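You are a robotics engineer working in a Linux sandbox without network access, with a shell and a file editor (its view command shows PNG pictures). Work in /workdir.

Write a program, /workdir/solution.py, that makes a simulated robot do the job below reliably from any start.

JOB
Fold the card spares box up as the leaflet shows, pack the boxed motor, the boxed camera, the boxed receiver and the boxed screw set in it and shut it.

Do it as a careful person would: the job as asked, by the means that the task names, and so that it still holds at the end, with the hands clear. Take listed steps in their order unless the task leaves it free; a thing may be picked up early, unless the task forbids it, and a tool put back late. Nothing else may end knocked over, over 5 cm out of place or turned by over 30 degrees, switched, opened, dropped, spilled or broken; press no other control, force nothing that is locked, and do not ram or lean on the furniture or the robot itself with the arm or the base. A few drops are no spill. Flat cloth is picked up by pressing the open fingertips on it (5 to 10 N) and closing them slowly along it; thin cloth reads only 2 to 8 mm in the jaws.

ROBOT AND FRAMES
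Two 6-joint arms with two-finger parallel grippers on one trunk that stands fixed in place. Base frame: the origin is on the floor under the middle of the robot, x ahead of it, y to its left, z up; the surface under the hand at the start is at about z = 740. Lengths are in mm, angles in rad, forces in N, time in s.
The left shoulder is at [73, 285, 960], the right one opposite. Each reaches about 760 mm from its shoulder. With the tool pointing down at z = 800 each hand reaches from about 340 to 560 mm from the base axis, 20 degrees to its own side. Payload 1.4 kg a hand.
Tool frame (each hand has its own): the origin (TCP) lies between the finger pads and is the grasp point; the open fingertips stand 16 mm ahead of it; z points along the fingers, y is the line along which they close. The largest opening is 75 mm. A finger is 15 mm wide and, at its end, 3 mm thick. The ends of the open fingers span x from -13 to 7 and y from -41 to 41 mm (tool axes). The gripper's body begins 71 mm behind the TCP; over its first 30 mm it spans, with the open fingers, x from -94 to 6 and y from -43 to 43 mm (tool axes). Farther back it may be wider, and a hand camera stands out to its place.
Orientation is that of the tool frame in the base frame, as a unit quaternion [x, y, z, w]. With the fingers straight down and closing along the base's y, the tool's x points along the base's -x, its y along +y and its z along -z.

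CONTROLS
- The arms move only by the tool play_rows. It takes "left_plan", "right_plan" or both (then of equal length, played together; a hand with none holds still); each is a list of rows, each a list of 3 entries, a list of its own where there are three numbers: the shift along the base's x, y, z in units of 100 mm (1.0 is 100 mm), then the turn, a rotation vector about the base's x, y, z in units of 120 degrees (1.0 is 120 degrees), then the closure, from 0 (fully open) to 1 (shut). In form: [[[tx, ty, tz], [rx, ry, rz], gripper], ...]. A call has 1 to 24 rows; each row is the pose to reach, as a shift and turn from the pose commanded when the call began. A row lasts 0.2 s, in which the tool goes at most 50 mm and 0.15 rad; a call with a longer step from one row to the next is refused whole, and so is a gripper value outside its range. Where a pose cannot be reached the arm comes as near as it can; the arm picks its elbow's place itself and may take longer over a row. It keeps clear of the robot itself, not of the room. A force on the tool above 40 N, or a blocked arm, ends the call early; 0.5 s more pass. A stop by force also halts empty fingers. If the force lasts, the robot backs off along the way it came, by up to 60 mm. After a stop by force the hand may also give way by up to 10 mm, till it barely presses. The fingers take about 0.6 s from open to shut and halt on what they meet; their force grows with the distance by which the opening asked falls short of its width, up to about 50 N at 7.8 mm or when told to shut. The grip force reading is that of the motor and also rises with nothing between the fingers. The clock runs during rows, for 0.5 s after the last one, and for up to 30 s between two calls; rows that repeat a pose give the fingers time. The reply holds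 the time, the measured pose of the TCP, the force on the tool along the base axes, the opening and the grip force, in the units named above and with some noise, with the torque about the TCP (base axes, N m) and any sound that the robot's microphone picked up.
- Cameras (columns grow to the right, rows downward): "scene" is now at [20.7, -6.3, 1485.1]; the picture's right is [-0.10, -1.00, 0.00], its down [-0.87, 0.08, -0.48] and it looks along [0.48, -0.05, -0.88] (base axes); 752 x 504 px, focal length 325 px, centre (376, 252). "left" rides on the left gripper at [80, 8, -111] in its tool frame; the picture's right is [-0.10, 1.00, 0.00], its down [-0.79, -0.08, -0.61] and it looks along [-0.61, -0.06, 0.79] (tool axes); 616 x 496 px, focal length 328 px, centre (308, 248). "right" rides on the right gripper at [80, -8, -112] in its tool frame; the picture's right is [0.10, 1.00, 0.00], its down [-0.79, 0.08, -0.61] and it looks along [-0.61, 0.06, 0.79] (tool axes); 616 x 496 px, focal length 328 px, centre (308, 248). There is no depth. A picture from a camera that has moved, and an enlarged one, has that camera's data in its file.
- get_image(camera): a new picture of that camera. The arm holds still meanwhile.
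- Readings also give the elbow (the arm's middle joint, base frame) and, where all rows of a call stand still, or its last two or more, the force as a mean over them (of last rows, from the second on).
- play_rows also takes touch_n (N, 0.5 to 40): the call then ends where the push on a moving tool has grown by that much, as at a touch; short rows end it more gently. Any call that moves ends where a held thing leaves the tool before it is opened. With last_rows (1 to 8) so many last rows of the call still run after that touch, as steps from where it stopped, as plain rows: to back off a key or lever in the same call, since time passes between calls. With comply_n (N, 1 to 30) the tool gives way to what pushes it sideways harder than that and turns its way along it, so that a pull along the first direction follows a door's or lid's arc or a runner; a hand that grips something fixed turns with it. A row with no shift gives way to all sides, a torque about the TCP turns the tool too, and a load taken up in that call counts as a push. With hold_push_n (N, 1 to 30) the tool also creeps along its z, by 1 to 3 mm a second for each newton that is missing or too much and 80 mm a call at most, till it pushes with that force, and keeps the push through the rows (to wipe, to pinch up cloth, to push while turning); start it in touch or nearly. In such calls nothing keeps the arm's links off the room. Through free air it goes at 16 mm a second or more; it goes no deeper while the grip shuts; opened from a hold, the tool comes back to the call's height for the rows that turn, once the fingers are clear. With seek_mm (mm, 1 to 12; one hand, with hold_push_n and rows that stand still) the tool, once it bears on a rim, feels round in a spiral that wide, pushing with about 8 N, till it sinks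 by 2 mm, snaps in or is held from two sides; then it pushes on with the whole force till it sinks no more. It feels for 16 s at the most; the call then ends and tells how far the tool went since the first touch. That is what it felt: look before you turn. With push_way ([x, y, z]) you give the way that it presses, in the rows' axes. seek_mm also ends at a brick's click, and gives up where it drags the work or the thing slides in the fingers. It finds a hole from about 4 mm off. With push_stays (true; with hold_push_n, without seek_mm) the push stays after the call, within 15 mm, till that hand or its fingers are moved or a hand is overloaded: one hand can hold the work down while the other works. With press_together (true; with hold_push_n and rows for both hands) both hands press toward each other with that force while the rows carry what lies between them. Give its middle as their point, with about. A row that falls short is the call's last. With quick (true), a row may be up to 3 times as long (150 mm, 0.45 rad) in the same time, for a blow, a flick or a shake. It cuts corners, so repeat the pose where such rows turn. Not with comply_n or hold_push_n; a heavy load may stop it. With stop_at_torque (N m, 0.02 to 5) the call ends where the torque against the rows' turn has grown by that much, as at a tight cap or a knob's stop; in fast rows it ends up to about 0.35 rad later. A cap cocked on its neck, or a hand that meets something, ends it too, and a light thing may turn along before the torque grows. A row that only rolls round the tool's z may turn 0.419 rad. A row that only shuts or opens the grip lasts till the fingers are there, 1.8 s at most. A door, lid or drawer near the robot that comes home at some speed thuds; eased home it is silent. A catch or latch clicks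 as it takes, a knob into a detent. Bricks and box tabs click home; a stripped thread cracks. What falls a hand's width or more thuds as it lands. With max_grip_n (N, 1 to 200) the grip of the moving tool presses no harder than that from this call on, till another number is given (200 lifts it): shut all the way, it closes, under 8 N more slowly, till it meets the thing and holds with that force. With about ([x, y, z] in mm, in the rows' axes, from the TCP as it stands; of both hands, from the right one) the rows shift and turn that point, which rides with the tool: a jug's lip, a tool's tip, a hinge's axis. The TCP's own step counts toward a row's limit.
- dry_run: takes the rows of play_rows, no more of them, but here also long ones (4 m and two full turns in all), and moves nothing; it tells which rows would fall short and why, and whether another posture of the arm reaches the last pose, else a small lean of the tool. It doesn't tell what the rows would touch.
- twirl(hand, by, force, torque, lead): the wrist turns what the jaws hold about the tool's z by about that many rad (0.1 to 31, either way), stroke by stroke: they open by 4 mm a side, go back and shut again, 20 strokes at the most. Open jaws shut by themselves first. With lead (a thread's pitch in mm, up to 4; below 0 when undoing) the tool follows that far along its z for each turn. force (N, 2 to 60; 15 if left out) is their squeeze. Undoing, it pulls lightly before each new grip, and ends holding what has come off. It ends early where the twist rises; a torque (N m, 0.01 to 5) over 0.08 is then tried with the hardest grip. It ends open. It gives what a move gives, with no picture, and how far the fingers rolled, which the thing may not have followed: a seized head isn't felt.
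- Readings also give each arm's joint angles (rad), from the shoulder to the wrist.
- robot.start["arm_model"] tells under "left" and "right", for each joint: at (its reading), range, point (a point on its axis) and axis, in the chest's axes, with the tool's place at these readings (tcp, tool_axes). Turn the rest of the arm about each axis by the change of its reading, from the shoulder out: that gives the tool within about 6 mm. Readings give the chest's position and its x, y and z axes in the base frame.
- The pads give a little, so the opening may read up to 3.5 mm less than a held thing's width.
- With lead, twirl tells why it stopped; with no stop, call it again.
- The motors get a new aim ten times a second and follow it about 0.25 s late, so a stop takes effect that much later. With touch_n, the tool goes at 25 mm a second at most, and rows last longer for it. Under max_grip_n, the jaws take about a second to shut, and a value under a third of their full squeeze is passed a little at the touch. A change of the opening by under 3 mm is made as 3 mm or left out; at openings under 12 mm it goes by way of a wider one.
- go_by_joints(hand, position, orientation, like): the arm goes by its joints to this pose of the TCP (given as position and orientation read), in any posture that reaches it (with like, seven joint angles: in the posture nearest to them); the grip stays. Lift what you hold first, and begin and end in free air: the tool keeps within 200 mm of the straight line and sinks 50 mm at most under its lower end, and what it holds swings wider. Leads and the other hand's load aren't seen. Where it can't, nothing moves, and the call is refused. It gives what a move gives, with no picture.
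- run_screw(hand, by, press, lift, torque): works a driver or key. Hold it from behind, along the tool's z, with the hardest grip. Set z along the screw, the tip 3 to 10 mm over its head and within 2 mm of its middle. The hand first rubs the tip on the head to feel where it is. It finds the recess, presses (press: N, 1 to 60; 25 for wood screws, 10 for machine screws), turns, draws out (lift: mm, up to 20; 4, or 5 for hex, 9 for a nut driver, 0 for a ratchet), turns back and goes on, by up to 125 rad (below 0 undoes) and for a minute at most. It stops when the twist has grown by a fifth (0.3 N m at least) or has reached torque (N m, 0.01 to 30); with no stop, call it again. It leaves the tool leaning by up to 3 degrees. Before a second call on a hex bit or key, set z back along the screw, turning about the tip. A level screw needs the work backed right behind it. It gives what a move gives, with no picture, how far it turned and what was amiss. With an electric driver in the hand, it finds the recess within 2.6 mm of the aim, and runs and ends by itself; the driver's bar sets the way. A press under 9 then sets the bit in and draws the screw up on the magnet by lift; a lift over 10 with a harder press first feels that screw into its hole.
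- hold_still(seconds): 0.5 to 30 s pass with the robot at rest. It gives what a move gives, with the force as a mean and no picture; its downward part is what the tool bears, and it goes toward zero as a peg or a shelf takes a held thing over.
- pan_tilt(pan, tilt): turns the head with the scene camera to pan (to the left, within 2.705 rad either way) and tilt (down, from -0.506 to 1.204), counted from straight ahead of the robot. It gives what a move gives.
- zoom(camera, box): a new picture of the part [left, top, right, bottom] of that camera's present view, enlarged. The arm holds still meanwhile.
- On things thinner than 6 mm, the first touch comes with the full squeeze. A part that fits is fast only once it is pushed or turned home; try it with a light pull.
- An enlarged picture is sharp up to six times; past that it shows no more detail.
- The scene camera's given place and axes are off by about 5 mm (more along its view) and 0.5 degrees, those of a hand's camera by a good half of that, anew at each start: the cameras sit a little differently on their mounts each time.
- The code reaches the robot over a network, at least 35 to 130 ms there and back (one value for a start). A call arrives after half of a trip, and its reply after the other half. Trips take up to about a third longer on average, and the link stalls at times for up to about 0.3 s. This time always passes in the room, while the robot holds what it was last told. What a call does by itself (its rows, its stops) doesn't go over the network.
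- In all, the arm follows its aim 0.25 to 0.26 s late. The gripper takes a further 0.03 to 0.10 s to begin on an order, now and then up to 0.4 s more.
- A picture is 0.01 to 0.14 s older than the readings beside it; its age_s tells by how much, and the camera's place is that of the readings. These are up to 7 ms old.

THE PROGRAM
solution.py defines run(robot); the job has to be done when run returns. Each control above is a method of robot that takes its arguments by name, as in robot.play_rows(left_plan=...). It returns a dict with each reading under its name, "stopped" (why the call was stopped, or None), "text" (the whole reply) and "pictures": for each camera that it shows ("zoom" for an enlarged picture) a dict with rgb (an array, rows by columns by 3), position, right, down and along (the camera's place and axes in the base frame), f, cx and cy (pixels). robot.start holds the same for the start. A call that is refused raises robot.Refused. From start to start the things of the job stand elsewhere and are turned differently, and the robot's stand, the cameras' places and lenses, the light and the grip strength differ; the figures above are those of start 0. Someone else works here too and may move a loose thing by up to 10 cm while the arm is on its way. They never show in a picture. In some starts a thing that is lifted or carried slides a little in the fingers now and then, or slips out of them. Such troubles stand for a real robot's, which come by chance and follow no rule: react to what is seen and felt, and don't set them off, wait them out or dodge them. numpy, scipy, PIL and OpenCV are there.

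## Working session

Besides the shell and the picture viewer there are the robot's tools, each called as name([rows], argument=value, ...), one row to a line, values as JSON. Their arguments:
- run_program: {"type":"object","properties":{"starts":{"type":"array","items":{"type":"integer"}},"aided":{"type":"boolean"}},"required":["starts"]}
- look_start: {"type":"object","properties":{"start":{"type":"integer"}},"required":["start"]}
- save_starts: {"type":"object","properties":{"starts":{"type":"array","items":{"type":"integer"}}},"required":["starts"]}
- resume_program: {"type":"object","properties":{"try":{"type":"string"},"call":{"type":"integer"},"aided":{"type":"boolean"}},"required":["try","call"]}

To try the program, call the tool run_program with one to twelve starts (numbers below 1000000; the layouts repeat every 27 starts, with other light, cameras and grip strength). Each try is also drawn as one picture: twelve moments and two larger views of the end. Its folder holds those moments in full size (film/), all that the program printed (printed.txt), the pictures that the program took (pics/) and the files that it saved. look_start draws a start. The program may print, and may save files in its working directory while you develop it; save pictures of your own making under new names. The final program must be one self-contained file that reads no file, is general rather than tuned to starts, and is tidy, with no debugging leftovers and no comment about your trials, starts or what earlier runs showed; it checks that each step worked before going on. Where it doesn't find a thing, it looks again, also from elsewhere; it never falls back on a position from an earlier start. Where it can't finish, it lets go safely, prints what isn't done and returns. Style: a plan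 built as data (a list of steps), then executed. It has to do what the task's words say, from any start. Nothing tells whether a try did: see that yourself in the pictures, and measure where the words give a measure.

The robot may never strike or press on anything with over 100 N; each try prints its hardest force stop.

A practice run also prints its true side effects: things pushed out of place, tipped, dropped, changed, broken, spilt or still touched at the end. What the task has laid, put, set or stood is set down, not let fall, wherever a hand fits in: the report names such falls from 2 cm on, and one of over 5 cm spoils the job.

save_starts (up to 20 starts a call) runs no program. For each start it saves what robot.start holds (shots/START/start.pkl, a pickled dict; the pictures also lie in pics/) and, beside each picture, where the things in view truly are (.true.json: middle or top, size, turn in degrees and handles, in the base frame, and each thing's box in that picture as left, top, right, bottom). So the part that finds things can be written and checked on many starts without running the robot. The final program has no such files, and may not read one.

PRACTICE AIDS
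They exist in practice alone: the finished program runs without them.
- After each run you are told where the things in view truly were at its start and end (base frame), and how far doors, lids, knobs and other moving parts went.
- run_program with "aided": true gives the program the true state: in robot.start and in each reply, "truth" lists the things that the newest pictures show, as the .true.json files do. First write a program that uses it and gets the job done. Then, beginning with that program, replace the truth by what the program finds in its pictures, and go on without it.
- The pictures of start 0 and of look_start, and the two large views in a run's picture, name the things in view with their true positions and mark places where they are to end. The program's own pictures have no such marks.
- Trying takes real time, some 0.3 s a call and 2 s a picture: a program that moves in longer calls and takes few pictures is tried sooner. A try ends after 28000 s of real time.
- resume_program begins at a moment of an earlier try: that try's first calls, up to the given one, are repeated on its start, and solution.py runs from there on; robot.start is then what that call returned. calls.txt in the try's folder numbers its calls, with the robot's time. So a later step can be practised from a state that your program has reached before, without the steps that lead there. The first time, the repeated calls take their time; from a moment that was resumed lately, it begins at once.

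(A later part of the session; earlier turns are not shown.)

```bash
cd /workdir && cat dev/smoke.py; cat dev/dbg.py
```

```text
"""kinematic smoke test of solution.py: exceptions, joint limits, hand-hand / plate clearances"""
import sys, os, pickle, json, numpy as np
sys.path.insert(0, '/workdir'); os.chdir('/tmp')
import solution as S
def spheres(h, q, o):
    p, R, pts, _ = S.chain(h, q); L = []
    for z in (0, 15, 30, 45, 60, 72, 85):
        for x in np.linspace(np.interp(z, (0, 54, 72), (-6, -57, -94)), 6, 2 + z // 15):
            for k in (-1, 1): L.append((x, k * min(45, o / 2 + 3 + .12 * z + .0016 * z * z), -z, 0))
    L += [(x, y, z, 0) for x in (-94, -68, -42, -16, 10) for y in (-45, -22, 0, 22, 45) for z in (-87, -110)]
    L += [(-44, 0, z, 29) for z in (-125, -150)] + [(85, 8 * S.SIDE[h], -131, 17), (20, 0, -135, 6), (50, 0, -131, 6)]
    L = np.array(L, float); W = np.c_[p + (L[:, :3] + [0, 0, 16]) @ R.T, L[:, 3]]
    return np.r_[W, links(h, q)]
def links(h, q):
    p, R, pts, ax = S.chain(h, q); sh, el, fa, wr = pts[1:5]; f = S.unit(fa - el)
    R2 = np.column_stack([f, ax[1], np.cross(f, ax[1])]) @ S.ry(np.arctan2(60, 245))
    L = [(wr, 42), (wr + 64 * S.SIDE[h] * ax[4], 42), (fa, 46)] + [(el + R2 @ S.vec(x, 0, 60), r) for x, r in ((180, 36), (120, 36), (65, 40), (10, 45))] + [(sh + t * (el - sh), r) for t, r in ((1, 56), (.75, 52), (.5, 42))]
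    return np.array([[*a, r] for a, r in L])
def real(a, q, o):
    c = spheres(a.hand, q + a.offsets(q, a.error), o); c[:, :3] = a.base + (c[:, :3] - a.base) @ S.expm(a.error[6:9]).T + a.error[9:12]; return c
LAG = float(os.environ.get('LAG', 95))
ERRORS = pickle.load(open('/workdir/dev/errors.pkl', 'rb'))
INIT = S.Arm.__init__
def errors(lay):
    key = int(os.environ.get('ERR', lay if lay in ERRORS else lay + 27 if lay + 27 in ERRORS else 0))
    def init(a, hand, start): INIT(a, hand, start); a.error = ERRORS[key][hand].copy() if key in ERRORS else a.error
    S.Arm.__init__ = init
import glob
def truth(i):
    T = {}
    for f in glob.glob('/workdir/shots/%d/pics/*.true.json' % i):
        for a in json.load(open(f))['things']: T[a['name']] = a
    return T
def boxdist(c, lo, hi):
    d = np.maximum(np.array(lo) - c[:, :3], c[:, :3] - np.array(hi)); return (np.linalg.norm(np.maximum(d, 0), axis=1) + np.minimum(d.max(1), 0) - c[:, 3]).min()
ROOM = json.load(open('/workdir/dev/room.json')) if os.path.exists('/workdir/dev/room.json') else {}
class Fake:
    class Refused(Exception): pass
    def __init__(s, lay):
        s.start = pickle.load(open('/workdir/shots/%d/start.pkl' % lay, 'rb')); s.n = 0; s.rows = s.sent = 0; s.warn = {}; s.lay = lay
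        s.T = truth(lay); s.start['truth'] = list(s.T.values()); s.tray = S.vec(*s.T['order tray']['centre'][:2]); s.room = dict(tub=list(s.tray + (95, 610)), leaf=max(695, s.tray[0] + 365), edge=s.tray[0] - 170)
        st = pickle.loads(S.zlib.decompress(S.base64.b64decode(S.STATE))) if S.STATE else None
        s.aim = {h: st['arms'][h]['aim'] if st else S.Arm(h, s.start).aim for h in S.HANDS}; s.w = {h: 0. for h in S.HANDS}; s.n = st['n'] if st else 0
        if st: s.tray = st['extra'].get('tray', S.vec(339, -173)); s.room = dict(s.room, tub=list(s.tray + (95, 610)))
        s.q = {h: S.inverse(h, *s.aim[h]) for h in S.HANDS}
        errors(lay); s.arms = {h: S.Arm(h, s.start) for h in S.HANDS}
        if st:
            for h in S.HANDS: s.arms[h].error = st['arms'][h]['error']
    def reply(s):
        r = dict(stopped=None, text='', pictures={}, t=0., heard='click')
        for h in S.HANDS:
            q = s.q[h]; r.update({h + '_joint angles': np.insert(q, 2, 0), h + '_position': S.chain(h, q)[0], h + '_width': max(2, s.w[h]), h + '_force': [0, 0, 0], h + '_torque': [0, 0, 0], h + '_finger_force': 0})
        return r
    def note(s, key, value, info=''):
        f = sys._getframe(); names = []
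        while f:
            if f.f_code.co_filename.endswith('solution.py') and f.f_code.co_name not in ('call', 'send', 'move', 'travel', 'run', 'experiment', 'early', 'late', 'execute', 'go', 'attempt'):
                names.append(f.f_code.co_name + ''.join(':' + str(f.f_locals[k]) for k in ('panel', 'place') if k in f.f_locals and f.f_code.co_name.startswith(('fold', 'raise_lid'))))
            f = f.f_back
        key = (key, names[-1])
        if key not in s.warn or value < s.warn[key][0]: s.warn[key] = (value, s.n, info)
    def packing(s):
        f = sys._getframe()
        while f:
            if f.f_code.co_name in ('pack', 'shut_lid', 'tuck_in', 'lower_lid'): return True
            f = f.f_back
    def check(s, q, tag):
        B = {h: spheres(h, q[h], s.w[h]) if tag else real(s.arms[h], q[h], s.w[h]) for h in S.HANDS}; a, b = B['left'], B['right']
        D = np.linalg.norm(a[:, None, :3] - b[None, :, :3], axis=2) - a[:, None, 3] - b[None, :, 3]; d = D.min()
        nm = lambda i: ['upper', 'elbow', 'elbow', 'fa4', 'fa3', 'fa2', 'fa1', 'pitchlink', 'motor', 'wrist', 'stalk', 'stalk', 'cam', 'cyl', 'cyl'][len(a) - 1 - i] if len(a) - 1 - i < 15 else 'body' if len(a) - 1 - i < 65 else 'finger'
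        if d < 16: s.note('hands' + tag, d, '/'.join(map(nm, np.unravel_index(D.argmin(), D.shape))))
        for h in S.HANDS:
            c = B[h][:-3]; d = np.hypot(np.maximum(c[:, 0] - 147, 0), np.maximum(c[:, 2] - 893, 0)) - c[:, 3] - 14 * (c[:, 3] > 0) - 4 * (c[:, 3] == 0)
            if d.min() < 6 and tag: s.note('plate ' + h + tag, d.min(), nm(int(d.argmin())))
            if tag: continue
            d = boxdist(c, (*s.room['tub'], 0), (900, 900, 830))
            if d < 20: s.note('tub ' + h, d, nm(int(np.argmin([boxdist(c[i:i + 1], (*s.room['tub'], 0), (900, 900, 830)) for i in range(len(c))]))))
            d = s.room['leaf'] - (c[:, 0] + c[:, 3] - .25 * (c[:, 2] - 740)).max()
            if d < 15: s.note('leaf ' + h, d)
            d = (c[30:, 2] - c[30:, 3]).min() - 740
            if d < 3: s.note('table ' + h, d)
            if not s.packing():
                d = min(boxdist(c, (*(S.vec(*t['centre'][:2]) - 30), 0), (*(S.vec(*t['centre'][:2]) + 30), 2 * t['centre'][2] - 744)) for k, t in s.T.items() if k.startswith('boxed'))
                if d < 8: s.note('parts ' + h, d)
    def send(s, rows):
        s.sent = s.rows + len(next(iter(rows.values())))
        for i in range(len(next(iter(rows.values())))):
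            for h in rows:
                q = s.q[h] = rows[h][i][0]; s.w[h] = rows[h][i][1]; m = np.minimum(q - S.JOINT_LOW, S.JOINT_HIGH - q)
                if m.min() < .04: s.note('limit %s j%d' % (h, m.argmin()), S.deg(m.min()), np.round(S.chain(h, q)[0]))
            if i % 2 == 0: s.check(s.q, '')
    def play_rows(s, **k):
        n = max(len(k.get(h + '_plan', [])) for h in S.HANDS); s.rows += n; start = dict(s.aim)
        for i in range(n):
            for h in S.HANDS:
                if h + '_plan' in k:
                    t, r, _ = k[h + '_plan'][i]; s.aim[h] = (start[h][0] + 100 * np.array(t), S.expm(np.array(r) * S.rad(120)) @ start[h][1])
            if i == n - 1:
                for h in S.HANDS:
                    p, R = S.chain(h, s.q[h])[:2]; lag = S.norm(p - s.aim[h][0]); dq = S.deg(np.abs(S.inverse(h, *s.aim[h]) - s.q[h]))
                    if lag > LAG and s.sent <= s.rows: s.note('lag ' + h, -lag, 'turn %.0f j%d %.0f' % (S.deg(S.norm(S.logm(R @ s.aim[h][1].T))), dq.argmax(), dq.max()))
            if i % 3 == 2 or i == n - 1: s.check({h: S.inverse(h, *s.aim[h]) for h in S.HANDS}, ' aim')
        s.n += 1; return s.reply()
    def hold_still(s, **k): s.n += 1; s.rows += 5 * k['seconds']; return s.reply()
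    def go_by_joints(s, **k): s.n += 1; return s.reply()
    def pan_tilt(s, **k): return s.reply()
    def get_image(s, camera): s.n += 1; return dict(text='', pictures={camera: s.start['pictures'][camera]})
    def zoom(s, camera, box): s.n += 1; return dict(text='', pictures={'zoom': s.start['pictures'][camera]})
def one(lay):
    os.makedirs('/tmp/s%d' % lay, exist_ok=True); os.chdir('/tmp/s%d' % lay); S._OUT.clear()
    f = Fake(lay); S.SMOKE = f
    def spy(rig, rows, **o): f.send(rows); return SEND(rig, rows, **o)
    S.Rig.send = spy; b = f.T['card spares box']; S.find_blank = lambda rig: S.Box(b['centre'][:2], S.rad(b['yaw'] + 90)); t = f.T['order tray']; S.Colours.tray = lambda c: S.Tray(t['centre'][:2], S.rad(t['yaw'] + 90)); S.calibrate = lambda *a: None
    S.check_grip = lambda *a: None; S.Spy.show = lambda *a: None
    S.run(f); t = open('out.txt').read()
    return f.warn, t[t.index('Traceback') if 'Traceback' in t else -700:] if 'Error' in t or 'Failed' in t else '', f.n, f.rows
SEND = S.Rig.send
if __name__ == '__main__':
    lays = [int(a) for a in sys.argv[1:]] or [1]; W = {}
    for lay, (warn, err, n, rows) in zip(lays, multiprocessing.Pool(2).map(one, lays, 1)):
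        for k, v in warn.items(): W.setdefault(k, []).append((lay, *v))
        if err: print(lay, err[-600:])
    for (k, where), L in W.items(): L.sort(key=lambda l: l[1]); print(k, where, ' '.join('%d:%.0f' % l[:2] for l in L[:6]), '(%d)' % len(L), L[0][3])
    print('smoke done', n, 'calls', rows, 'rows')
# ---- dev only
import pickle, base64, zlib, time, traceback
np.set_printoptions(suppress=True, precision=1, linewidth=200)
_OUT = []; ONLY = []
def dbg(*a):
    _OUT.append(' '.join('%.2f' % x if isinstance(x, float) else str(x) for x in a))
class Spy:
    """wraps robot: logs calls, keeps truth"""
    def __init__(s, robot, n0=0):
        s._r = robot; s.start = robot.start; s.Refused = robot.Refused; s.n = n0; s.log = []; s.T = {}; s.cams = []; s.states = {}
        s._truth(robot.start)
    def _truth(s, r):
        t = r.get('truth') or []
        for a in (t['things'] if isinstance(t, dict) else t): s.T[a['name'].replace('card spares box ', '')] = dict(a, n=s.n)
    def __getattr__(s, name):
        f = getattr(s._r, name)
        def call(**kw):
            r = f(**kw); s.n += 1; s._truth(r)
            extra = [l for l in r['text'].split('\n') if l and not l.startswith(('t:', 'left_', 'right_', 'chest', 'head', 'left joints', 'right joints', 'stops so far'))]
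            if extra and name not in ('get_image', 'zoom'): dbg('  #', s.n, ' | '.join(extra)[:260])
            s.log.append(dict({k: v for k, v in r.items() if k not in ('pictures', 'text')}, n=s.n, name=name))
            return r
        return call
    def show(s, tag=''):
        b = s.T.get('card spares box')
        if not b: return
        ab = {'inner wall': 'in', 'wall top': 'top', 'front wall': 'F', 'back wall': 'B', 'left side': 'L', 'right side': 'R', 'lid': 'lid'}
        dbg(s.n, tag, '| box', '%d,%d,%d %d %d' % (*b['centre'], b['yaw'], b['tilt']), '' if b['n'] == s.n else '(old)', ' '.join(('%s=%.1f' if ONLY else '%s=%.0f') % (ab.get(k) or ''.join(w[0] for w in k.split()), t['now']) for k, t in sorted(s.T.items()) if 'now' in t and t['n'] == s.n and abs(t['now']) > .5 and (not ONLY or any(o in k for o in ONLY))))
def _wrap(name):
    f = getattr(Rig, name)
    def g(self, *a, **k):
        c = f(self, *a, **k)
        SPY.cams.append(dict(n=SPY.n, p=c.p, R=c.R, f=c.f, centre=c.centre, T={k: dict(t) for k, t in SPY.T.items()}, kind=a[0] if name == 'look' else 'scene', tag=SPY.__dict__.get('tag', ''), step=SPY.__dict__.get('step', ''), expected=(lambda b: b and (b.middle, b.heading, b.folds, b.pitch))(SPY.__dict__.get('expected')), q={h: self.arm[h].q for h in HANDS}, width={h: self.arm[h].width for h in HANDS}, error={h: self.arm[h].error for h in HANDS}, goal={h: self.arm[h].goal for h in HANDS}, force={h: self.arm[h].force for h in HANDS}))
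        return c
    setattr(Rig, name, g)
_wrap('look'); _wrap('overview')
def mark(rig, tag, **extra):
    SPY.states[tag] = dict(n=SPY.n, arms={h: pickle.loads(pickle.dumps(rig.arm[h].__dict__)) for h in HANDS}, scene=(rig.scene.p, rig.scene.R, rig.scene.f, rig.scene.centre), extra=pickle.loads(pickle.dumps(extra)))
    dbg('MARK', tag, 'call', SPY.n)
def begin(robot):
    global SPY
    if STATE is None:
        SPY = Spy(robot); return Rig(SPY), None
    sts = [pickle.loads(zlib.decompress(base64.b64decode(t))) for t in STATES]
    st = sts[0] if SMOKE else min(sts, key=lambda t: sum(norm(t['arms'][h]['q'] - np.delete(robot.start[h + '_joint angles'], 2)) for h in HANDS))
    globals()['TAG'] = st['tag']
    SPY = Spy(robot, st['n']); rig = Rig.__new__(Rig); rig.robot = SPY; rig.heard = []; rig.arm = {}
    for h in HANDS:
        rig.arm[h] = Arm.__new__(Arm); rig.arm[h].__dict__.update(dict(dict(strained=st['arms'][h]['goal'], push=NO_PUSH, astray=True), **st['arms'][h]))
    rig.scene = Camera(np.zeros((504, 752, 3), np.uint8), *st['scene'])
    return rig, st['extra']
def run(robot):
    rig, st = begin(robot)
    try: experiment(rig, st)
    except Exception: dbg(traceback.format_exc()[-700:]); print('EXC')
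    try: SPY.tag = 'end'; rig.overview([(x, y, TABLE) for x in (120, 820) for y in (-250, 500)])
    except Exception: pass
    pickle.dump(dict(log=SPY.log, cams=SPY.cams, states=SPY.states), open('log.pkl', 'wb'))
    open('out.txt', 'w').write('\n'.join(l for l in _OUT if l) + '\n')
```

```bash
cd /workdir && cat src/50_fold.py
```

```text
# ---------------------------------------------------------------- basic moves

SAFE_HEIGHT = TABLE + 120
FINGER_EDGE = 6.0


def contact(point, R, offset, opening, push=NO_PUSH):
    """The pose that brings the spot at offset (tool axes, from between the fingertips) to point."""
    return point - R @ np.array(offset, float), R, opening, np.array(push, float)


def lifted(pose, height):
    return pose[0] + height * Z, pose[1], pose[2]


def drawn_back(pose, distance):
    return pose[0] - distance * pose[1][:, 2], pose[1], pose[2]


def pushing(pose, push):
    return pose[0], pose[1], pose[2], np.array(push, float)


def reaching_lean(arm, point):
    """By how many degrees a hand has to lean toward its shoulder to reach so far."""
    return float(np.clip((norm((arm.base - point)[:2]) - 440) / 5.2, 0, 45))


def standing(arm, point, side=None, lean=0.0, camera=None):
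    """Fingers down, the hand leaning by lean degrees toward side, and toward its shoulder as far as the reach asks.

    The camera faces the shoulder, or as nearly the given way as the wrist allows.
    """
    home = (arm.base - point) * vec(1, 1, 0)
    slope = np.tan(rad(lean)) * unit(home if side is None else side)
    slope = slope + unit(home) * max(0.0, np.tan(rad(reaching_lean(arm, point))) - slope @ unit(home))
    turn = 0.0 if camera is None else np.arctan2(np.cross(home, camera)[2], home @ camera)
    return frame(-Z - slope, rz(np.clip(turn, -rad(98), rad(98))) @ home)


def approach(rig, goals, height=SAFE_HEIGHT):
    """Go up, across, and down to poses in free air."""
    rig.move({hand: [lifted(rig.goal(hand), max(0.0, height - rig.goal(hand)[0][2]))] for hand in goals}, 120)
    rig.travel({hand: lifted(pose, max(0.0, height - pose[0][2])) for hand, pose in goals.items()})
    rig.travel(goals)


def press_down(rig, poses, force):
    approach(rig, {hand: lifted(pose, 20) for hand, pose in poses.items()})
    rig.move({hand: [pose] + [pushing(lifted(pose, -3), -share * force * Z) for share in np.linspace(0, 1, 8)]
              for hand, pose in poses.items()}, 30)


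def let_up(rig, hands, height=30.0):
    poses = {hand: rig.goal(hand) for hand in hands}
    rig.move({hand: [pose[:3], drawn_back(lifted(pose, height / 2), height / 2)] for hand, pose in poses.items()}, 50)


def check_grip(rig, hand, thing, least=1.0, most=6.0):
    if not least <= rig.arm[hand].width <= most:
        raise Failed("the %s hand did not get hold of the %s" % (hand, thing))


def hold_pose(box, hand, u, v, lean=22.0, turn=0.0):
    """Both open fingertips on the card, one behind the other, the hand leaning to its own side."""
    s = SIDE[hand]
    R = box.R @ rz(s * rad(turn)) @ rx(-s * rad(lean)) @ frame(-Z, s * Y)
    return contact(box.at(u, v, CARD), R, (FINGER_EDGE, 0, 0), FULL_OPENING)


def turned_about(pose, pivot, turn):
    return pivot + expm(turn) @ (pose[0] - pivot), expm(turn) @ pose[1], *pose[2:]


# ---------------------------------------------------------------- folding

def lay_blank(work):
    """Take the flat blank between two fingertips, by its side edges, and slide it to its place."""
    rig, way = work.rig, way_to(work.box, *work.place("flat"))

    def merit(u):
        spot = way[0].at(u, -142, 0)
        return min(work.tray.gap(spot), 32) - 0.1 * abs(spot[0] - 400)

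    along = max(range(-60, 61, 15), key=merit)

    def fingers(*stages):
        """Each stage is the blank's place, the tips' gap to its edges, their height, their squeeze and their press."""
        paths = {}
        for hand, s in SIDE.items():
            lean = 1.3 * max(reaching_lean(rig.arm[hand], box.at(along, 150 * s, 0)) for box in way)
            R = ry(-rad(lean)) @ rx(s * rad(4)) @ frame(-Z, -X)
            paths[hand] = [contact(box.at(along, s * (145 + gap), height), box.R @ R, (FINGER_EDGE * min(1, lean / 5), 0, 0), 0.0,
                                   box.R @ vec(0, -s * squeeze, -down)) for box, gap, height, squeeze, down in stages]
        return paths

    approach(rig, {hand: poses[0][:3] for hand, poses in fingers((way[0], 10, 15, 0, 0)).items()})
    rig.move(fingers((way[0], 10, -2, 0, 0), (way[0], 10, -2, 0, 2.5), (way[0], 0, -2, 1.5, 3.5), (way[0], 0, -2, 5, 3.5)), 25, rest=1)
    work.see("edges")
    dbg("span", norm(rig.arm["left"].pose()[0] - rig.arm["right"].pose()[0]))
    if norm(rig.arm["left"].pose()[0] - rig.arm["right"].pose()[0]) < 280:
        raise Failed("the fingertips did not catch the blank's edges")
    rig.move(fingers(*[(box, 0, 3, 5, 0) for box in way]), 45, rest=2)
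    work.see("there")
    rig.move(fingers((way[-1], 0, 0, 4, 0.5), (way[-1], 0, 0, 0, 0.5), (way[-1], 5, 2, 0, 0), (way[-1], 6, 45, 0, 0)), 40)
    work.box = way[-1]


def prise_sides(work):
    """Get the left fingers under the left side, then bend both sides far enough that they stay off the table."""
    rig, box = work.rig, work.box
    first, second = (FINGER_EDGE, -39, 0), (FINGER_EDGE, 39, 0)

    def fingers(point, offset, lean, yaw=0, roll=0, push=(0, 0, 0)):
        R = box.R @ rz(rad(yaw)) @ ry(rad(roll)) @ rx(-rad(lean)) @ frame(-Z, -Y)
        return contact(box.at(*point), R, offset, FULL_OPENING, box.R @ vec(*push))

    press_down(rig, {"right": hold_pose(box, "right", 27, -115, 26)}, 24)
    approach(rig, {"left": fingers((60, 150, 15), first, -10, -8)})
    push = (0, -6, 0)
    rig.move({"left": [
        fingers((60, 149, 0), first, -10, -8),
        fingers((60, 149, 0), first, -10, -8, 0, (0, 0, -2)),
        fingers((60, 142, 0), first, -10, -8, 0, (0, -2, -2)),
        fingers((60, 142, 0), first, -10, -8, 0, (0, -6, -2)),
        fingers((60, 142, 21), first, -10, -8, 0, push),
        fingers((60, 142, 21), first, -10, -8, -12, push),
        fingers((60, 142, 21), first, -10, 0, -12, push),
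        fingers((-18, 142, 5), second, -10, 5, -12, push),
        fingers((-18, 141, 22), (FINGER_EDGE, 39, -17), 0, 5, 0, (0, -4, 0)),
        fingers((-18, 141, 22), (FINGER_EDGE, 39, -17), 25, 0, 0, (0, -3, 0))]}, 20)

    def arc(angle, force):
        a = rad(angle)
        point = (60, -96.5 + 238.6 * np.cos(a), 238.6 * np.sin(a))
        return fingers(point, (FINGER_EDGE, -39, -min(30, 2 * angle + 8)), np.interp(angle, (6, 18, 30, 68), (25, 35, 35, 15)),
                       -0.25 * (angle - 6), 0, (0, -force * np.sin(a) - np.interp(angle, (6, 20), (2, 0.5)), force * np.cos(a)))

    rig.move({"left": [arc(a, min(1.4, a / 15)) for a in (6, 12, 20, 30, 40, 50, 62)]}, 80, rest=2)
    rig.move({"left": [arc(a, max(0, a - 35) / 25) for a in (56, 50, 42, 30, 18)]}, 80)
    rig.move({"left": [drawn_back(rig.goal("left"), 60)]})

    def raised(tilt, slope, radius, opening):
        a, b = rad(tilt), rad(slope)
        tip = box.at(20, -96.5 + 193 * np.cos(a) + radius * np.cos(b), HINGE_LEVEL + 193 * np.sin(a) + radius * np.sin(b))
        return tip, box.folded("left side", slope).pinch("left side", 0, 0, -28, -1)[1], opening

    rig.travel({"left": raised(15, 32, 75, 60.0)})
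    rig.move({"left": [raised(15, 32, 20, 60.0)]}, 60)
    rig.move({"left": [raised(15, 32, 20, 0.0)]}, rest=4)
    check_grip(rig, "left", "left side")
    let_up(rig, ["right"], 60)
    park(rig, ["right"])
    rig.move({"left": [raised(tilt, slope, 20, 0.0) for tilt, slope in ((15, 38), (8, 45), (0, 55))]}, 60)
    work.box = box.folded("left side", 55).folded("right side", 18)
    work.see("laid")


def swing(work, hand, panel, grip, angles, down=3.0):
    """Turn a pinched panel about its crease through these angles."""
    steps = np.concatenate([np.linspace(a, b, 2 + int(abs(b - a) / 10)) for a, b in zip(angles, angles[1:])])
    work.rig.move({hand: [(*work.box.folded(panel, a).pinch(panel, *grip), 0.0, -down * Z) for a in steps]}, 60, rest=2)


def take_hold(work, hand, panel, grip, angle, opening=30.0):
    rig = work.rig
    pose = (*work.box.folded(panel, angle).pinch(panel, *grip), opening)
    approach(rig, {hand: drawn_back(pose, 45)})
    rig.move({hand: [pose]}, 50)
    rig.move({hand: [(*pose[:2], 0.0)]}, rest=4)
    check_grip(rig, hand, panel)


def scoop(work, hand, panel, grip, width, slope=40.0):
    """Pinch a panel that stands only a little off the table: the lower finger goes under, then the upper one shuts."""
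    rig, box = work.rig, work.box
    along, _, skew, side = grip
    edge = box.pinch(panel, along, width, skew, side)[0] - 2.5 * Z
    _, out, _, normal = box.folded(panel, slope).crease(panel)
    R = box.folded(panel, slope).pinch(panel, *grip)[1]
    depth = min(width - grip[1], (edge[2] - TABLE - 3) / out[2])
    lower, away = edge - depth * out, unit(out * vec(1, 1, 0))

    def jaws(back, opening):
        return lower + back * away + opening / 2 * normal, R, opening

    approach(rig, {hand: jaws(depth + 14, 34.0)})
    rig.move({hand: [jaws(0, 34.0), jaws(0, 11.0)]}, 25, rest=3)
    grip = (along, width - depth, skew, side)
    rig.move({hand: [(*box.folded(panel, slope).pinch(panel, *grip), 0.0)]}, 20, rest=3)
    check_grip(rig, hand, panel)
    work.box = box.folded(panel, slope)
    return grip


def withdraw(rig, hand, poses, speed=80):
    """Lead an opened hand away; card that springs after the fingers can end the first attempt."""
    try:
        rig.move({hand: poses}, speed)
    except Stopped as stop:
        if "left the tool" not in str(stop):
            raise
        rig.move({hand: poses[-1:]}, speed)


def let_go(work, hand, opening=30.0, distance=50.0):
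    rig = work.rig
    pose = (*rig.goal(hand)[:2], opening)
    rig.move({hand: [rig.goal(hand)[:3]]})
    withdraw(rig, hand, [pose] * 3 + [drawn_back(pose, distance), lifted(drawn_back(pose, distance), 45)])


def way_to(box, middle, heading):
    return [box.moved(box.middle + t * (middle - box.middle), box.heading + t * (heading - box.heading))
            for t in np.linspace(0, 1, 5)]


def nearness(box, middle, heading):
    """By how much the box is nearer to a place than it has to be."""
    return 16 - max(norm(box.middle - middle), 2.7 * abs(deg(box.heading - heading)))


def fold_side(work, panel, grip, place):
    """Card springs back by nearly half, so bend the side far over, twice; then carry the box on by it."""
    angle = work.box.folds[panel]
    if panel == "left side" and min(angle, work.box.folds["right side"]) < 10:
        prise_sides(work)
    elif angle < 40:
        grip = scoop(work, "left", panel, grip, 45.6)
    else:
        take_hold(work, "left", panel, grip, angle)
        work.box = work.box.folded(panel, angle)
    for angles in ((work.box.folds[panel], 147), (147, 100, 147)):
        swing(work, "left", panel, grip, angles)
        work.rig.wait(10)
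    swing(work, "left", panel, grip, (147, 85), 1.0)
    carry_by_side(work, panel, grip, place)


def carry_by_side(work, panel, grip, place):
    way = way_to(work.box.folded(panel, 85), *work.place(place))
    work.rig.move({"left": [(*box.pinch(panel, *grip), 0.0) for box in way]}, 50, rest=1)
    work.box = way[-1]
    let_go(work, "left", 36.0)


def set_back(work, panel, grip, place):
    take_hold(work, "left", panel, grip, work.box.folds[panel])
    carry_by_side(work, panel, grip, place)


def leading_spot(R, normal, depth, opening=0.0):
    """The spot of the fingers, up to depth from their tips, that meets a face first which they push along normal."""
    corners = np.array([(x, y * (opening / 2 + 3 + 0.12 * z), -z) for z in (0, depth) for x in (6, -6 - 0.93 * z)
                        for y in (-1, 1)], float)
    lead = corners @ R.T @ normal
    weight = np.exp((lead - lead.max()) / 2.5)
    spot = weight @ corners / weight.sum()
    return spot + R.T @ normal * (lead.max() - spot @ R.T @ normal)


def fold_ear(work, hand, end):
    rig, box, s = work.rig, work.box, SIDE[hand]
    panel = "%s %s ear" % (hand, end)
    spot = box.at(106, -50 * s, CARD) if end == "back" else box.at(25, -40 * s, CARD)
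    holder = standing(rig.arm[OTHER[hand]], spot, box.R @ (-s * Y), 24)
    press_down(rig, {OTHER[hand]: contact(spot, holder, (0, 0, 0), 0.0)}, 10 if end == "back" else 14)
    facing = 1.0 if panel == "left front ear" else -1.0

    def pose(angle, force, gap=0.0):
        middle, out, axis, normal = box.folded(panel, angle).crease(panel)
        camera = facing * box.folded(panel, min(angle + 30 * (facing > 0), 100)).crease(panel)[1]
        side = box.R @ vec(np.interp(angle, (10, 70), (0.85, 0.15)) if end == "front" else 0.15, s, 0)
        if facing > 0:
            side = -box.folded(panel, min(angle, 120)).crease(panel)[3] * vec(1, 1, 0)
        R = standing(rig.arm[hand], middle + 40 * out, side, 25, camera)
        height = np.interp(angle, (0, 50, 100), (9, 14, 28))
        lead = R @ leading_spot(R, normal, 42 - height) @ normal
        tip = middle + np.interp(angle, (60, 110), (43, 39)) * out - (CARD / 2 + gap + lead) * normal
        return tip + axis * (TABLE + height - tip[2]) / axis[2], R, 0.0, force * normal

    start = min(box.folds[panel] - 3, 60)
    approach(rig, {hand: pose(start, 0, 10)[:3]})
    rig.move({hand: [pose(a, 0.8 + a / 150) for a in np.linspace(start, 50, 5)]}, 40)
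    rig.move({hand: [pose(a, 0.8 + a / 150) for a in np.linspace(50, 145, 9)]}, 60, rest=3)
    work.see(panel)
    rig.move({hand: [pose(a, f, gap) for a, f, gap in ((120, 1.5, 0), (95, 0.5, 0), (70, 0, 6))]}, 80)
    let_up(rig, HANDS, 60)
    work.box = work.box.folded(panel, 80)


def rolled(box, front, top, inner):
    return box.folded("front wall", front).folded("wall top", top).folded("inner wall", inner)


def raise_front(work):
    """Tip the box by its right side, put a finger under the front flap, and push the flap up and over."""
    rig, box = work.rig, work.box
    grip, angle = (15, 26, 10, 1), box.folds["right side"]

    def pin(folds, spot, depth, lean, push):
        R = box.R @ rx(-rad(lean)) @ frame(-Z, -Y)
        point = rolled(box, *folds).at(*spot, 0, "inner wall")
        edge = (FINGER_EDGE * np.cos(rad(min(sum(folds), 90))), (3 + 0.12 * depth) * min(1, sum(folds) / 45), -depth)
        return contact(point, R, edge * vec(1, np.sign(R[:, 1] @ box.R[:, 0]), 1), 0.0, box.R @ vec(*push))

    take_hold(work, "right", "right side", grip, angle)
    held = rig.goal("right")
    rig.move({"right": [turned_about(held, box.at(270, 0, 0), box.R[:, 1] * rad(8))]}, 40)
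    under = pin((11, 4, 4), (-155, 83), 14, 38, (0, 0, 0))
    approach(rig, {"left": (under[0] + box.R @ vec(0, 45, 8), *under[1:])})
    rig.move({"left": [under]}, 40)
    work.see("under")
    rig.move({"right": [turned_about(held, box.at(270, 0, 0), box.R[:, 1] * rad(2))]}, 30)
    let_go(work, "right")
    box = box.moved(box.middle - box.R[:2, :2] @ vec(4, 6), box.heading)
    work.see("rests")
    hold = hold_pose(box, "right", 10, -25, 27, 10)
    approach(rig, {"right": lifted(hold, 30)})
    rig.move({"right": [lifted(hold, 12)] + [pushing(hold, -20 * share * Z) for share in np.linspace(0, 1, 8)],
              "left": [under] + [pushing(under, box.R @ vec(0, -4, 2) * share) for share in np.linspace(0.3, 1, 8)]}, 30)
    work.see("held")
    rig.move({"left": [pin((20, 8, 8), (-155, 92.5), 18, 38, (1.5, -4, 5)),
                       pin((35, 10, 10), (-158, 92.5), 24, 38, (3.5, -3, 4))]}, 40)
    work.see("35")
    rig.move({"left": [pin((50, 10, 10), (-162, 92.5), 26, 38, (5, -1.5, 2.5)),
                       pin((70, 10, 10), (-162, 72), 0, 35, (5.5, 0, 0))]}, 40)
    work.see("70")
    rig.move({"left": [pin((88, 15, 15), (-162, 70), 0, 30, (8, 0, -3)),
                       pin((90, 30, 30), (-162, 70), 0, 25, (7, 0, -9))]}, 40, rest=3)
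    work.see("over")
    rig.move({"left": [pin((75, 35, 35), (-162, 70), 0, 25, (3, 0, -5)), pin((45, 20, 20), (-162, 70), 0, 25, (0, 0, 0)),
                       pin((30, 20, 20), (-175, 80), 0, 25, (0, 0, 0))]}, 60)
    let_up(rig, HANDS, 60)
    work.box = rolled(box, 50, 1, 1)


def straighten_sides(work):
    """Push both sides upright from outside."""
    rig, box = work.rig, work.box

    def finger(hand, angle, force):
        s, panel = SIDE[hand], hand + " side"
        point = box.folded(panel, angle).at(-10, 130 * s, 0, panel)
        R = standing(rig.arm[hand], point, box.R @ (s * Y), 30)
        normal = box.folded(panel, angle).crease(panel)[3]
        return contact(point, R, leading_spot(R, normal, 10), 0.0, force * normal)

    approach(rig, {hand: finger(hand, 55, 0)[:3] for hand in HANDS})
    rig.move({hand: [finger(hand, 80, 1), finger(hand, 95, 3)] for hand in HANDS}, 25, rest=12)
    work.see("upright")
    rig.move({hand: [finger(hand, 62, 0)] for hand in HANDS}, 30)
    let_up(rig, HANDS, 60)
    work.box = box.folded("left side", 85).folded("right side", 85)


def roll_front(work):
    """Push the inner wall over with one finger, squeeze it against the front wall, and press its tabs into the slots."""
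    rig, box = work.rig, work.box

    def finger(folds, opening, push, gap=0.0):
        total = sum(folds)
        R = box.R @ ry(rad(np.interp(total, (55, 100), (7, -4)))) @ rx(-rad(33)) @ frame(-Z, Y)
        far = np.sign(R[:, 1] @ box.R[:, 0])
        edge = np.interp(total, (60, 90), (1, 0))
        spot = (FINGER_EDGE, far * (opening / 2 + np.interp(total, (60, 90, 170, 190), (4.5, 3, 3, 0))), -13 * edge)
        point = rolled(box, *folds).at(-163 - 9.4 * edge, 25, -gap, "inner wall")
        return contact(point, R, spot, opening, box.R @ vec(push[0], 0, push[1]))

    def clamp(u, lean, opening, down, twist=0.0):
        return box.at(u, 24, 17), box.R @ ry(rad(lean)) @ rx(-rad(33)) @ frame(-Z, Y), opening, box.R @ vec(-twist, 0, -down)

    start = [box.folds[panel] for panel in ("front wall", "wall top", "inner wall")]
    if start[1] + start[2] < 70:
        path = [finger(start, 4, (0, 0), 12), finger(start, 4, (0, 0)), finger((70, 2, 1), 24, (1, 0)), finger((88, 5, 3), 50, (2.5, 0)),
                finger((91, 14, 8), 50, (6, -2)), finger((91, 35, 9), 50, (4.2, -4.2)), finger((90, 55, 12), 50, (2.4, -5.6)),
                finger((90, 70, 20), 50, (0.5, -7)), finger((90, 78, 35), 48, (-1, -6.5)), finger((90, 82, 50), 37, (-1, -5.5))]
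    else:
        path = [lifted(clamp(-80, 0, 75.0, 0), 11), lifted(clamp(-60, 0, 75.0, 0), 19),
                pushing(lifted(clamp(-41, 0, 75.0, 0), 28), 3 * box.R[:, 0]), pushing(lifted(clamp(-56, -2, 44.0, 0), 30), 3 * box.R[:, 0]),
                finger((90, 62, 58), 44, (1, -3)), finger((90, 75, 60), 37, (-1, -5.5))]
    holder = {"right": hold_pose(box, "right", 45, -50, 30, 5)}
    rig.heard.clear()
    press_down(rig, holder, 20)
    approach(rig, {"left": path[0][:3]})
    rig.move({"left": path[1:4]}, 40, rest=1)
    work.see("113")
    rig.move({"left": path[4:] + [finger((90, 82, 65), 29, (-1, -4.5))]}, 25, rest=2)
    work.see("237")
    rig.move({"left": [clamp(-68, -2, 31.0, 1)]}, 25)
    rig.move({"left": [clamp(-68, -2, 0.0, 0)]}, rest=3)
    check_grip(rig, "left", "rolled wall", 7.0, 26.0)
    for _ in range(3):
        work.see("shut")
        rig.move({"left": [clamp(-75, -2, 0.0, 0), clamp(-75, -14, 0.0, -2, -3)]}, 25, rest=2)
        work.see("back")
        rig.move({"left": [clamp(-75, -2, 0.0, 0)]}, 25, rest=1)
        work.see("again")
        let_up(rig, ["right"], 60)
        park(rig, ["right"])
        rig.move({"left": [clamp(-75, 1, 0.0, 8, 2), clamp(-75, 7, 0.0, 13, 6), clamp(-75, 14, 0.0, 16, 9)]}, 20, rest=3)
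        work.see("leant")
        rig.move({"left": [clamp(-75, 12, 0.0, 8, 5), clamp(-75, 9, 0.0, 2, 1)]}, 60)
        if "click" in rig.heard:
            break
        rig.move({"left": [clamp(-75, -2, 0.0, 1)]}, 30)
        press_down(rig, holder, 20)
    locked = "click" in rig.heard
    if locked:
        work.finished.add("click")
    free = lifted(clamp(-75, 8, 36.0, 0), 5) if locked else clamp(-75, -2, FULL_OPENING, 0)
    withdraw(rig, "left", [(*free[:2], 0.0), free, free, free, drawn_back(free, 50 if locked else 75)])
    work.box = rolled(box, 90, 80, 100) if locked else rolled(box, 50, 54, 58)
    let_up(rig, ["right"], 0 if locked else 60)
```

```bash
cd /workdir && cat src/35_track.py src/37_parts.py
```

```text
# ---------------------------------------------------------------- seeing the folded box

def card_mesh():
    """The panels' corners with their owners, and faces as (owner, corners, outward normal, is a cut edge)."""
    corners, owners, faces = [], [], []
    for owner, (panel, (_, _, _, outline)) in enumerate(PANELS.items()):
        count, ring, grown = len(outline), len(corners) + np.arange(len(outline)), np.array(outline, float)
        creases = [PANELS[flap][1:3] for flap in FLAPS if panel in (flap, PANELS[flap][0])]
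        for pair in np.c_[np.arange(count), np.roll(np.arange(count), -1)]:
            ends = np.array(outline)[pair]
            normal = np.cross(unit(vec(*ends[1] - ends[0], 0)), Z)
            if all(np.abs((ends - middle) @ out).max() > 2 for middle, out in creases):
                faces.append((owner, np.r_[ring[pair], ring[pair[::-1]] + count], normal, True))
                grown[pair] -= 0.4 * normal[:2]
            else:
                grown[pair] += 1.0 * normal[:2]
        faces += [(owner, ring, -Z, False), (owner, ring + count, Z, False)]
        corners += [(u, v, w) for w in (0, CARD) for u, v in grown]
        owners += [owner] * 2 * count
    return np.array(corners), np.array(owners), faces


CORNERS, CORNER_OWNER, FACES = card_mesh()
FACE_OWNER, FACE_CORNER, FACE_NORMAL, FACE_CUT = (
    np.array(column) for column in zip(*[(owner, ring[0], normal, cut) for owner, ring, normal, cut in FACES]))
FIRST_CORNER = np.searchsorted(CORNER_OWNER, np.arange(len(PANELS)))


def box_corners(box):
    """All corners where they are, and each panel's turn and shift."""
    R, p = (np.array(column) for column in zip(*map(box.placing, PANELS)))
    return np.einsum("nij,nj->ni", R[CORNER_OWNER], CORNERS) + p[CORNER_OWNER], R, p


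def painting_order(eye, points, pixels, R, p):
    """Each panel's place in an order in which none is painted before one that it hides."""
    normals = R[:, :, 2] * np.sign(np.sum((eye - p) * R[:, :, 2], 1))[:, None]
    over = points @ normals.T - np.sum((p + HINGE_LEVEL * R[:, :, 2]) * normals, 1)
    low, high = np.minimum.reduceat(pixels, FIRST_CORNER), np.maximum.reduceat(pixels, FIRST_CORNER)
    overlap = np.all((low[:, None] < high[None]) & (low[None] < high[:, None]), 2)
    hides = overlap & (np.maximum.reduceat(over, FIRST_CORNER) > 3) & (np.minimum.reduceat(over, FIRST_CORNER).T < -3)
    waiting, order = hides.sum(1), np.zeros(len(p), int)
    for place in range(len(p)):
        panel = waiting.argmin()
        order[panel], waiting[panel] = place, 99
        waiting -= hides[:, panel]
    return order


LOOKS = dict(table=(0, -0.55), cut=(-0.15, -1.0), up=(0.3, 0), inside=(0.27, -0.45), outside=(0.15, -0.6))
GAIN = vec(1.0, 0.3)
PLATE = np.array([(x, y, 893.0) for x in (0, 153) for y in (-420, 420)])
UNDER_LID = np.array([panel not in ("front wall", "wall top") for panel in PANELS])


class View:
    """A scene picture, laid out on the table's level, in two tones: how little it is like wood, and how bright."""

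    def __init__(self, camera, points, margin, hidden):
        self.camera, self.eye, self.corner, self.levels = camera, camera.p, np.zeros(2), {}
        spots = self.spots(points)
        self.corner = np.floor(spots.min(0) - margin)
        self.size = (8 * np.ceil((np.ptp(spots, axis=0) + 2 * margin) / 8)).astype(int)
        level = np.log(camera.rgb.astype(np.float32) + 8)
        self.tones = self.flatten(np.dstack([level[..., 2] - level[..., 0], level[..., 2]]) * GAIN.astype(np.float32))
        self.free = self.flatten(np.pad(np.ones(np.subtract(level.shape[:2], 2), np.float32), 1))
        for shape in hidden:
            cv2.fillConvexPoly(self.free, cv2.convexHull(self.pixels(shape)), 0.0, shift=4)

    def flatten(self, image):
        return self.camera.plan_view(image, self.corner, self.size, 1.0, TABLE)

    def spots(self, points):
        """Where the camera sees points against the table."""
        depth = np.maximum(self.eye[2] - points[:, 2:], 50.0)
        return self.eye[:2] + (points[:, :2] - self.eye[:2]) * (self.eye[2] - TABLE) / depth - self.corner

    def point(self, spot, level):
        return self.eye[:2] + (spot + self.corner - self.eye[:2]) * (self.eye[2] - level) / (self.eye[2] - TABLE)

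    def pixels(self, points):
        return np.ascontiguousarray(np.round(16 * self.spots(points)[:, ::-1]), np.int32)

    def paint(self, box):
        points, R, p = box_corners(box)
        pixels = self.pixels(points)
        normals = np.einsum("nij,nj->ni", R[FACE_OWNER], FACE_NORMAL)
        facing = np.flatnonzero(np.sum((self.eye - points[FACE_CORNER]) * normals, 1) > 0)
        inner = np.sum((self.eye - p) * R[:, :, 2], 1, keepdims=True) > 0
        upright = np.where(inner, LOOKS["inside"], LOOKS["outside"])
        tones = upright + (LOOKS["up"] - upright) * np.maximum(np.where(inner, 1, -1) * R[:, 2:, 2], -0.2)
        tones[:, 1] -= UNDER_LID * inner[:, 0] * np.interp(box.folds["back wall"] + box.folds["lid"], (85, 120), (0, 1.2))
        tones = ((np.where(FACE_CUT[:, None], LOOKS["cut"], tones[FACE_OWNER]) - LOOKS["table"]) * GAIN * 200 + 128).tolist()
        image = np.full((*self.size, 2), 128, np.uint8)
        order = painting_order(self.eye, points, pixels, R, p)
        for face in facing[np.argsort(order[FACE_OWNER[facing]], kind="stable")]:
            cv2.fillPoly(image, [pixels[FACES[face][1]]], tones[face], shift=4)
        return image

    @staticmethod
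    def detail(image, scale):
        """What is left of an image between grains of this size and five times that."""
        while scale > 1:
            image, scale = cv2.resize(image, None, fx=0.5, fy=0.5, interpolation=cv2.INTER_LINEAR), scale // 2
        image = image.astype(np.float32)
        return image - cv2.GaussianBlur(image, (9, 9), 2.0)

    def seen(self, scale):
        if scale not in self.levels:
            free = cv2.erode(self.free[scale // 2::scale, scale // 2::scale], np.ones((5, 5)))
            self.levels[scale] = np.clip(200 * self.detail(self.tones, scale), -45, 45), np.dstack([free, free])
        return self.levels[scale]

    def misfit(self, box, scale):
        seen, free = self.seen(scale)
        return ((self.detail(self.paint(box), scale) - seen) * free).ravel()


# Per number of a box: the step that moves an edge by about a millimetre, and how far it is usually off.
NUMBERS = ["x", "y", "heading", "pitch", *FLAPS]
STEP = vec(*({"x": 1, "y": 1, "heading": 0.3, "pitch": 0.5, "back wall": 0.5, "lid": 0.6, "front wall": 0.9}.get(name, 1.5)
             for name in NUMBERS))
DOUBT = vec(*({"x": 8, "y": 8, "heading": 3, "pitch": 3, "back wall": 3, "lid": 2, "wall top": 2, "inner wall": 2}.get(name, 5)
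              for name in NUMBERS))
TRUST = 10.0
NOISE = {2: 1500.0, 4: 800.0, 8: 400.0}
FRONT = ("front wall", "wall top", "inner wall")
LOCKED = dict(zip(FRONT, (90, 80, 100)), **{hand + part: 90 for hand in HANDS for part in (" side", " front ear")})


class Fit:
    """The search for the box that, painted, looks most like a view."""

    def __init__(self, view, expected, fixed):
        self.view, self.mean, self.x = view, expected.numbers(), expected.numbers()
        self.free = np.array([name not in fixed for name in NUMBERS])

    def box(self):
        return Box.of(self.x)

    def cost(self, x, scale):
        misfit = self.view.misfit(Box.of(x), scale)
        return misfit @ misfit / NOISE[scale] + TRUST * np.log1p(((x - self.mean) / DOUBT) ** 2).sum()

    def match(self):
        """How much of the painted box's edges is seen."""
        seen, free = self.view.seen(2)
        painted = self.view.detail(self.view.paint(self.box()), 2) * free
        return float(np.sum(painted * seen) / (np.sum(painted ** 2) + 1))

    def choose(self, candidates, scale):
        self.x = min([self.x, *candidates], key=lambda x: self.cost(x, scale))

    def shift(self, turns, reach, scale):
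        """Try the box, turned by so many degrees, at all places within reach."""
        seen, free = self.view.seen(scale)
        count, candidates = reach // scale, []
        padded = np.pad(seen * free, ((count, count), (count, count), (0, 0)))
        for turn in turns:
            x = self.x + turn * np.eye(len(NUMBERS))[2]
            match = cv2.matchTemplate(padded, self.view.detail(self.view.paint(Box.of(x)), scale), cv2.TM_CCORR)
            x[:2] += (np.array(np.unravel_index(match.argmax(), match.shape)) - count) * scale
            candidates.append(x)
        self.choose(candidates, scale)

    def swing(self, panels, angles, scale):
        """Try panels at these angles."""
        which = [NUMBERS.index(panel) for panel in panels]
        if self.free[which].all():
            candidates = np.tile(self.x, (len(angles), 1))
            candidates[:, which] = np.reshape(angles, (len(angles), -1))
            self.choose(candidates, scale)

    def refine(self, scale, rounds):
        probes = np.diag(STEP * scale * 0.4)[self.free]
        for _ in range(rounds):
            slopes = np.array([self.view.misfit(Box.of(self.x + d), scale) - self.view.misfit(Box.of(self.x - d), scale)
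                               for d in probes]) / 2
            pull = TRUST * probes / (DOUBT ** 2 + (self.x - self.mean) ** 2)
            curvature = slopes @ slopes.T / NOISE[scale] + pull @ probes.T
            slope = slopes @ self.view.misfit(self.box(), scale) / NOISE[scale] + pull @ (self.x - self.mean)
            step = -np.linalg.solve(curvature, slope) @ probes
            self.choose([self.x + share * step for share in (0.5, 1, 2, 4)], scale)

    def solve(self):
        self.shift((-8, -4, 0, 4, 8), 32, 4)
        self.refine(4, 2)
        self.swing(("back wall", "lid"), [(back, lid) for back in range(0, 91, 9) for lid in range(0, back + 19, 13)], 8)
        self.swing(FRONT, [(front, *curl) for front in range(0, 91, 9) for curl in ((1, 1), (45, 5), (25, 25), (54, 58))], 4)
        for panel in FLAPS:
            if panel not in FRONT:
                low, high = (-15, 125) if "ear" in panel else (-2, 100)
                self.swing([panel], np.arange(low, high, 4 * STEP[NUMBERS.index(panel)]), 4)
        self.refine(4, 2)
        self.refine(2, 3)
        return self


# ---------------------------------------------------------------- seeing the tray and the parts

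# Part: its length, width and height, its colour, and where it goes in the box.
Kind = namedtuple("Kind", "size colour place")
PARTS = {
    "boxed receiver": Kind((54, 34, 20), "blue", (33, 38)),
    "boxed screw set": Kind((48, 34, 22), "green", (33, -36)),
    "boxed motor": Kind((44, 44, 30), "black", (-22, 38)),
    "boxed camera": Kind((52, 38, 28), "orange", (-22, -36)),
}
PART_LEVEL = TABLE + 3
BLOCK = np.array(list(np.ndindex(2, 2, 2))) - (0.5, 0.5, 0)
BLOCK_EDGES = np.array([(a, b) for a in range(8) for b in range(a) if np.abs(BLOCK[a] - BLOCK[b]).sum() == 1])


class Part(namedtuple("Part", "middle heading size")):
    """A boxed part as it lies: size is its extent along its heading, across that, and upward."""

    def corners(self):
        return vec(*self.middle, PART_LEVEL) + (BLOCK * self.size) @ rz(self.heading).T

    def spots(self, along, across):
        """A grid of points about its middle, seen from above."""
        return self.middle + np.array([(u, v) for u in along for v in across]) @ rz(self.heading)[:2, :2].T

    def gap(self, spots):
        """How far the nearest of these points lies outside it."""
        return float(np.max(np.abs((spots - self.middle) @ rz(self.heading)[:2, :2]) - np.divide(self.size[:2], 2), 1).min())

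    def turned(self, quarters):
        """The same part, with its heading counted from another side."""
        return Part(self.middle, self.heading + quarters * np.pi / 2, (self.size[quarters % 2], self.size[1 - quarters % 2], self.size[2]))


def ramp(values, low, high):
    return np.clip((values - low) / (high - low), 0, 1)


class Colours:
    """A view, sorted into white print and the colours under it."""

    def __init__(self, view):
        self.view = view
        level = view.flatten(np.log(cv2.GaussianBlur(view.camera.rgb.astype(np.float32), (0, 0), 0.6) + 8))
        bare = cv2.morphologyEx(level, cv2.MORPH_OPEN, cv2.getStructuringElement(cv2.MORPH_ELLIPSE, (11, 11)))
        red, green, blue = np.moveaxis(bare, 2, 0)
        bright = np.percentile(red[view.free > 0.5], 90)
        self.dark = ramp(bright - bare.max(2), 0.3, 0.55) * ramp(-np.ptp(bare, axis=2), -0.42, -0.27)
        self.print = ramp((level - bare)[..., :2].min(2) + (level - bare)[..., 2], 0.5, 1.1) * view.free
        self.share = {"blue": ramp(blue - red, 0.25, 0.55), "green": ramp(green - np.maximum(red, blue), 0.08, 0.25),
                      "orange": ramp(red - green, 0.33, 0.5) * ramp(red - blue, 0.5, 0.8), "black": self.dark}
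        self.slopes = np.stack(np.gradient(cv2.GaussianBlur(bare, (0, 0), 0.9), axis=(0, 1)), 2) * view.free[..., None, None]

    def pick(self, image, spots):
        rows, cols = np.moveaxis(np.clip(np.round(spots).astype(int), 0, self.view.size - 1), -1, 0)
        return image[rows, cols]

    def tray(self):
        """The dark square, or None."""
        scale, half, best = 2, 80, (0.0, None)
        dark = np.maximum.reduce(list(self.share.values()))
        seen = np.pad(cv2.resize((dark - 0.5) * self.view.free, None, fx=1 / scale, fy=1 / scale, interpolation=cv2.INTER_AREA), half)
        offsets = scale * (np.stack(np.mgrid[:2 * half + 1, :2 * half + 1], -1) - half)
        for heading in rad(np.arange(-44, 45, 1.5)):
            out = np.abs(offsets @ rz(heading)[:2, :2]).max(2) - 1.01 * Tray.HALF
            template = -np.sign(out) * (np.abs(out) < 14) / np.sum(np.abs(out) < 14)
            _, score, _, (col, row) = cv2.minMaxLoc(cv2.matchTemplate(seen, template.astype(np.float32), cv2.TM_CCORR))
            if 2 * score > best[0]:
                best = 2 * score, Tray(self.view.point(scale * (vec(row, col) + 0.25), TABLE + 6), heading)
        return best[1] if best[0] > 0.45 else None

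    def likeness(self, colour, part, shifts):
        """How well a part, shifted so, lies on edges and covers print on its colour."""
        corners = part.corners()
        spots = self.view.spots(corners)
        facing = ((self.view.eye - corners) @ rz(part.heading) * np.sign(BLOCK - (0, 0, 0.5))) > 0
        shown = BLOCK_EDGES[(facing[BLOCK_EDGES[:, 0]] & facing[BLOCK_EDGES[:, 1]]).any(1)]
        ways = spots[shown[:, 1]] - spots[shown[:, 0]]
        lengths = np.linalg.norm(ways, axis=1) + 1e-6
        along = spots[shown[:, 0], None] + np.linspace(0.1, 0.9, 9)[:, None] * ways[:, None]
        slopes = self.pick(self.slopes, along + shifts[:, None, None])
        across = np.linalg.norm(np.einsum("senic,ei->senc", slopes, ways[:, ::-1] * (1, -1) / lengths[:, None]), axis=3)
        edges = np.mean(across / (across + 0.06), 2) @ lengths / lengths.sum()
        grid = (np.array(list(np.ndindex(7, 7))) + 0.5) / 7
        top = spots[1] + grid @ (spots[[5, 3]] - spots[1]) + shifts[:, None]
        share = self.pick(self.share[colour], top)
        lettered = np.mean(share * self.pick(cv2.blur(self.print, (7, 7)), top), 1)
        return edges + 0.4 * share.mean(1) + np.minimum(lettered, 0.3)

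    def settle(self, colour, part, turns, reach, step):
        shifts = step * (np.array(list(np.ndindex(2 * reach + 1, 2 * reach + 1))) - reach)
        tried = [part._replace(heading=part.heading + rad(turn)) for turn in turns]
        scores = np.array([self.likeness(colour, turned, shifts) for turned in tried])
        turn, shift = np.unravel_index(scores.argmax(), scores.shape)
        return scores.max(), tried[turn]._replace(middle=part.middle + 0.97 * shifts[shift])

    def part(self, kind):
        """The best match for a part, lying on any of its faces, and its score."""
        share, (length, width, height), found = self.share[kind.colour] * self.view.free, kind.size, []
        hint = cv2.GaussianBlur(share * (0.15 + self.print), (0, 0), 11) - cv2.GaussianBlur(share * (0.15 + self.print), (0, 0), 35)
        for _ in range(3):
            _, peak, _, (col, row) = cv2.minMaxLoc(hint)
            cv2.circle(hint, (col, row), 30, 0, -1)
            middle = self.view.point(vec(row, col), PART_LEVEL + height)
            for size, doubt in (((width, length, height), 0), ((height, length, width), 0.05), ((height, width, length), 0.08)):
                if peak > 0.02 or not found:
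                    _, part = self.settle(kind.colour, Part(middle, 0.0, size), range(-90, 90, 6), 7, 2.0)
                    score, part = self.settle(kind.colour, part, range(-4, 5), 3, 0.7)
                    found.append((score - doubt, part))
        return max(found, key=lambda match: match[0])
```

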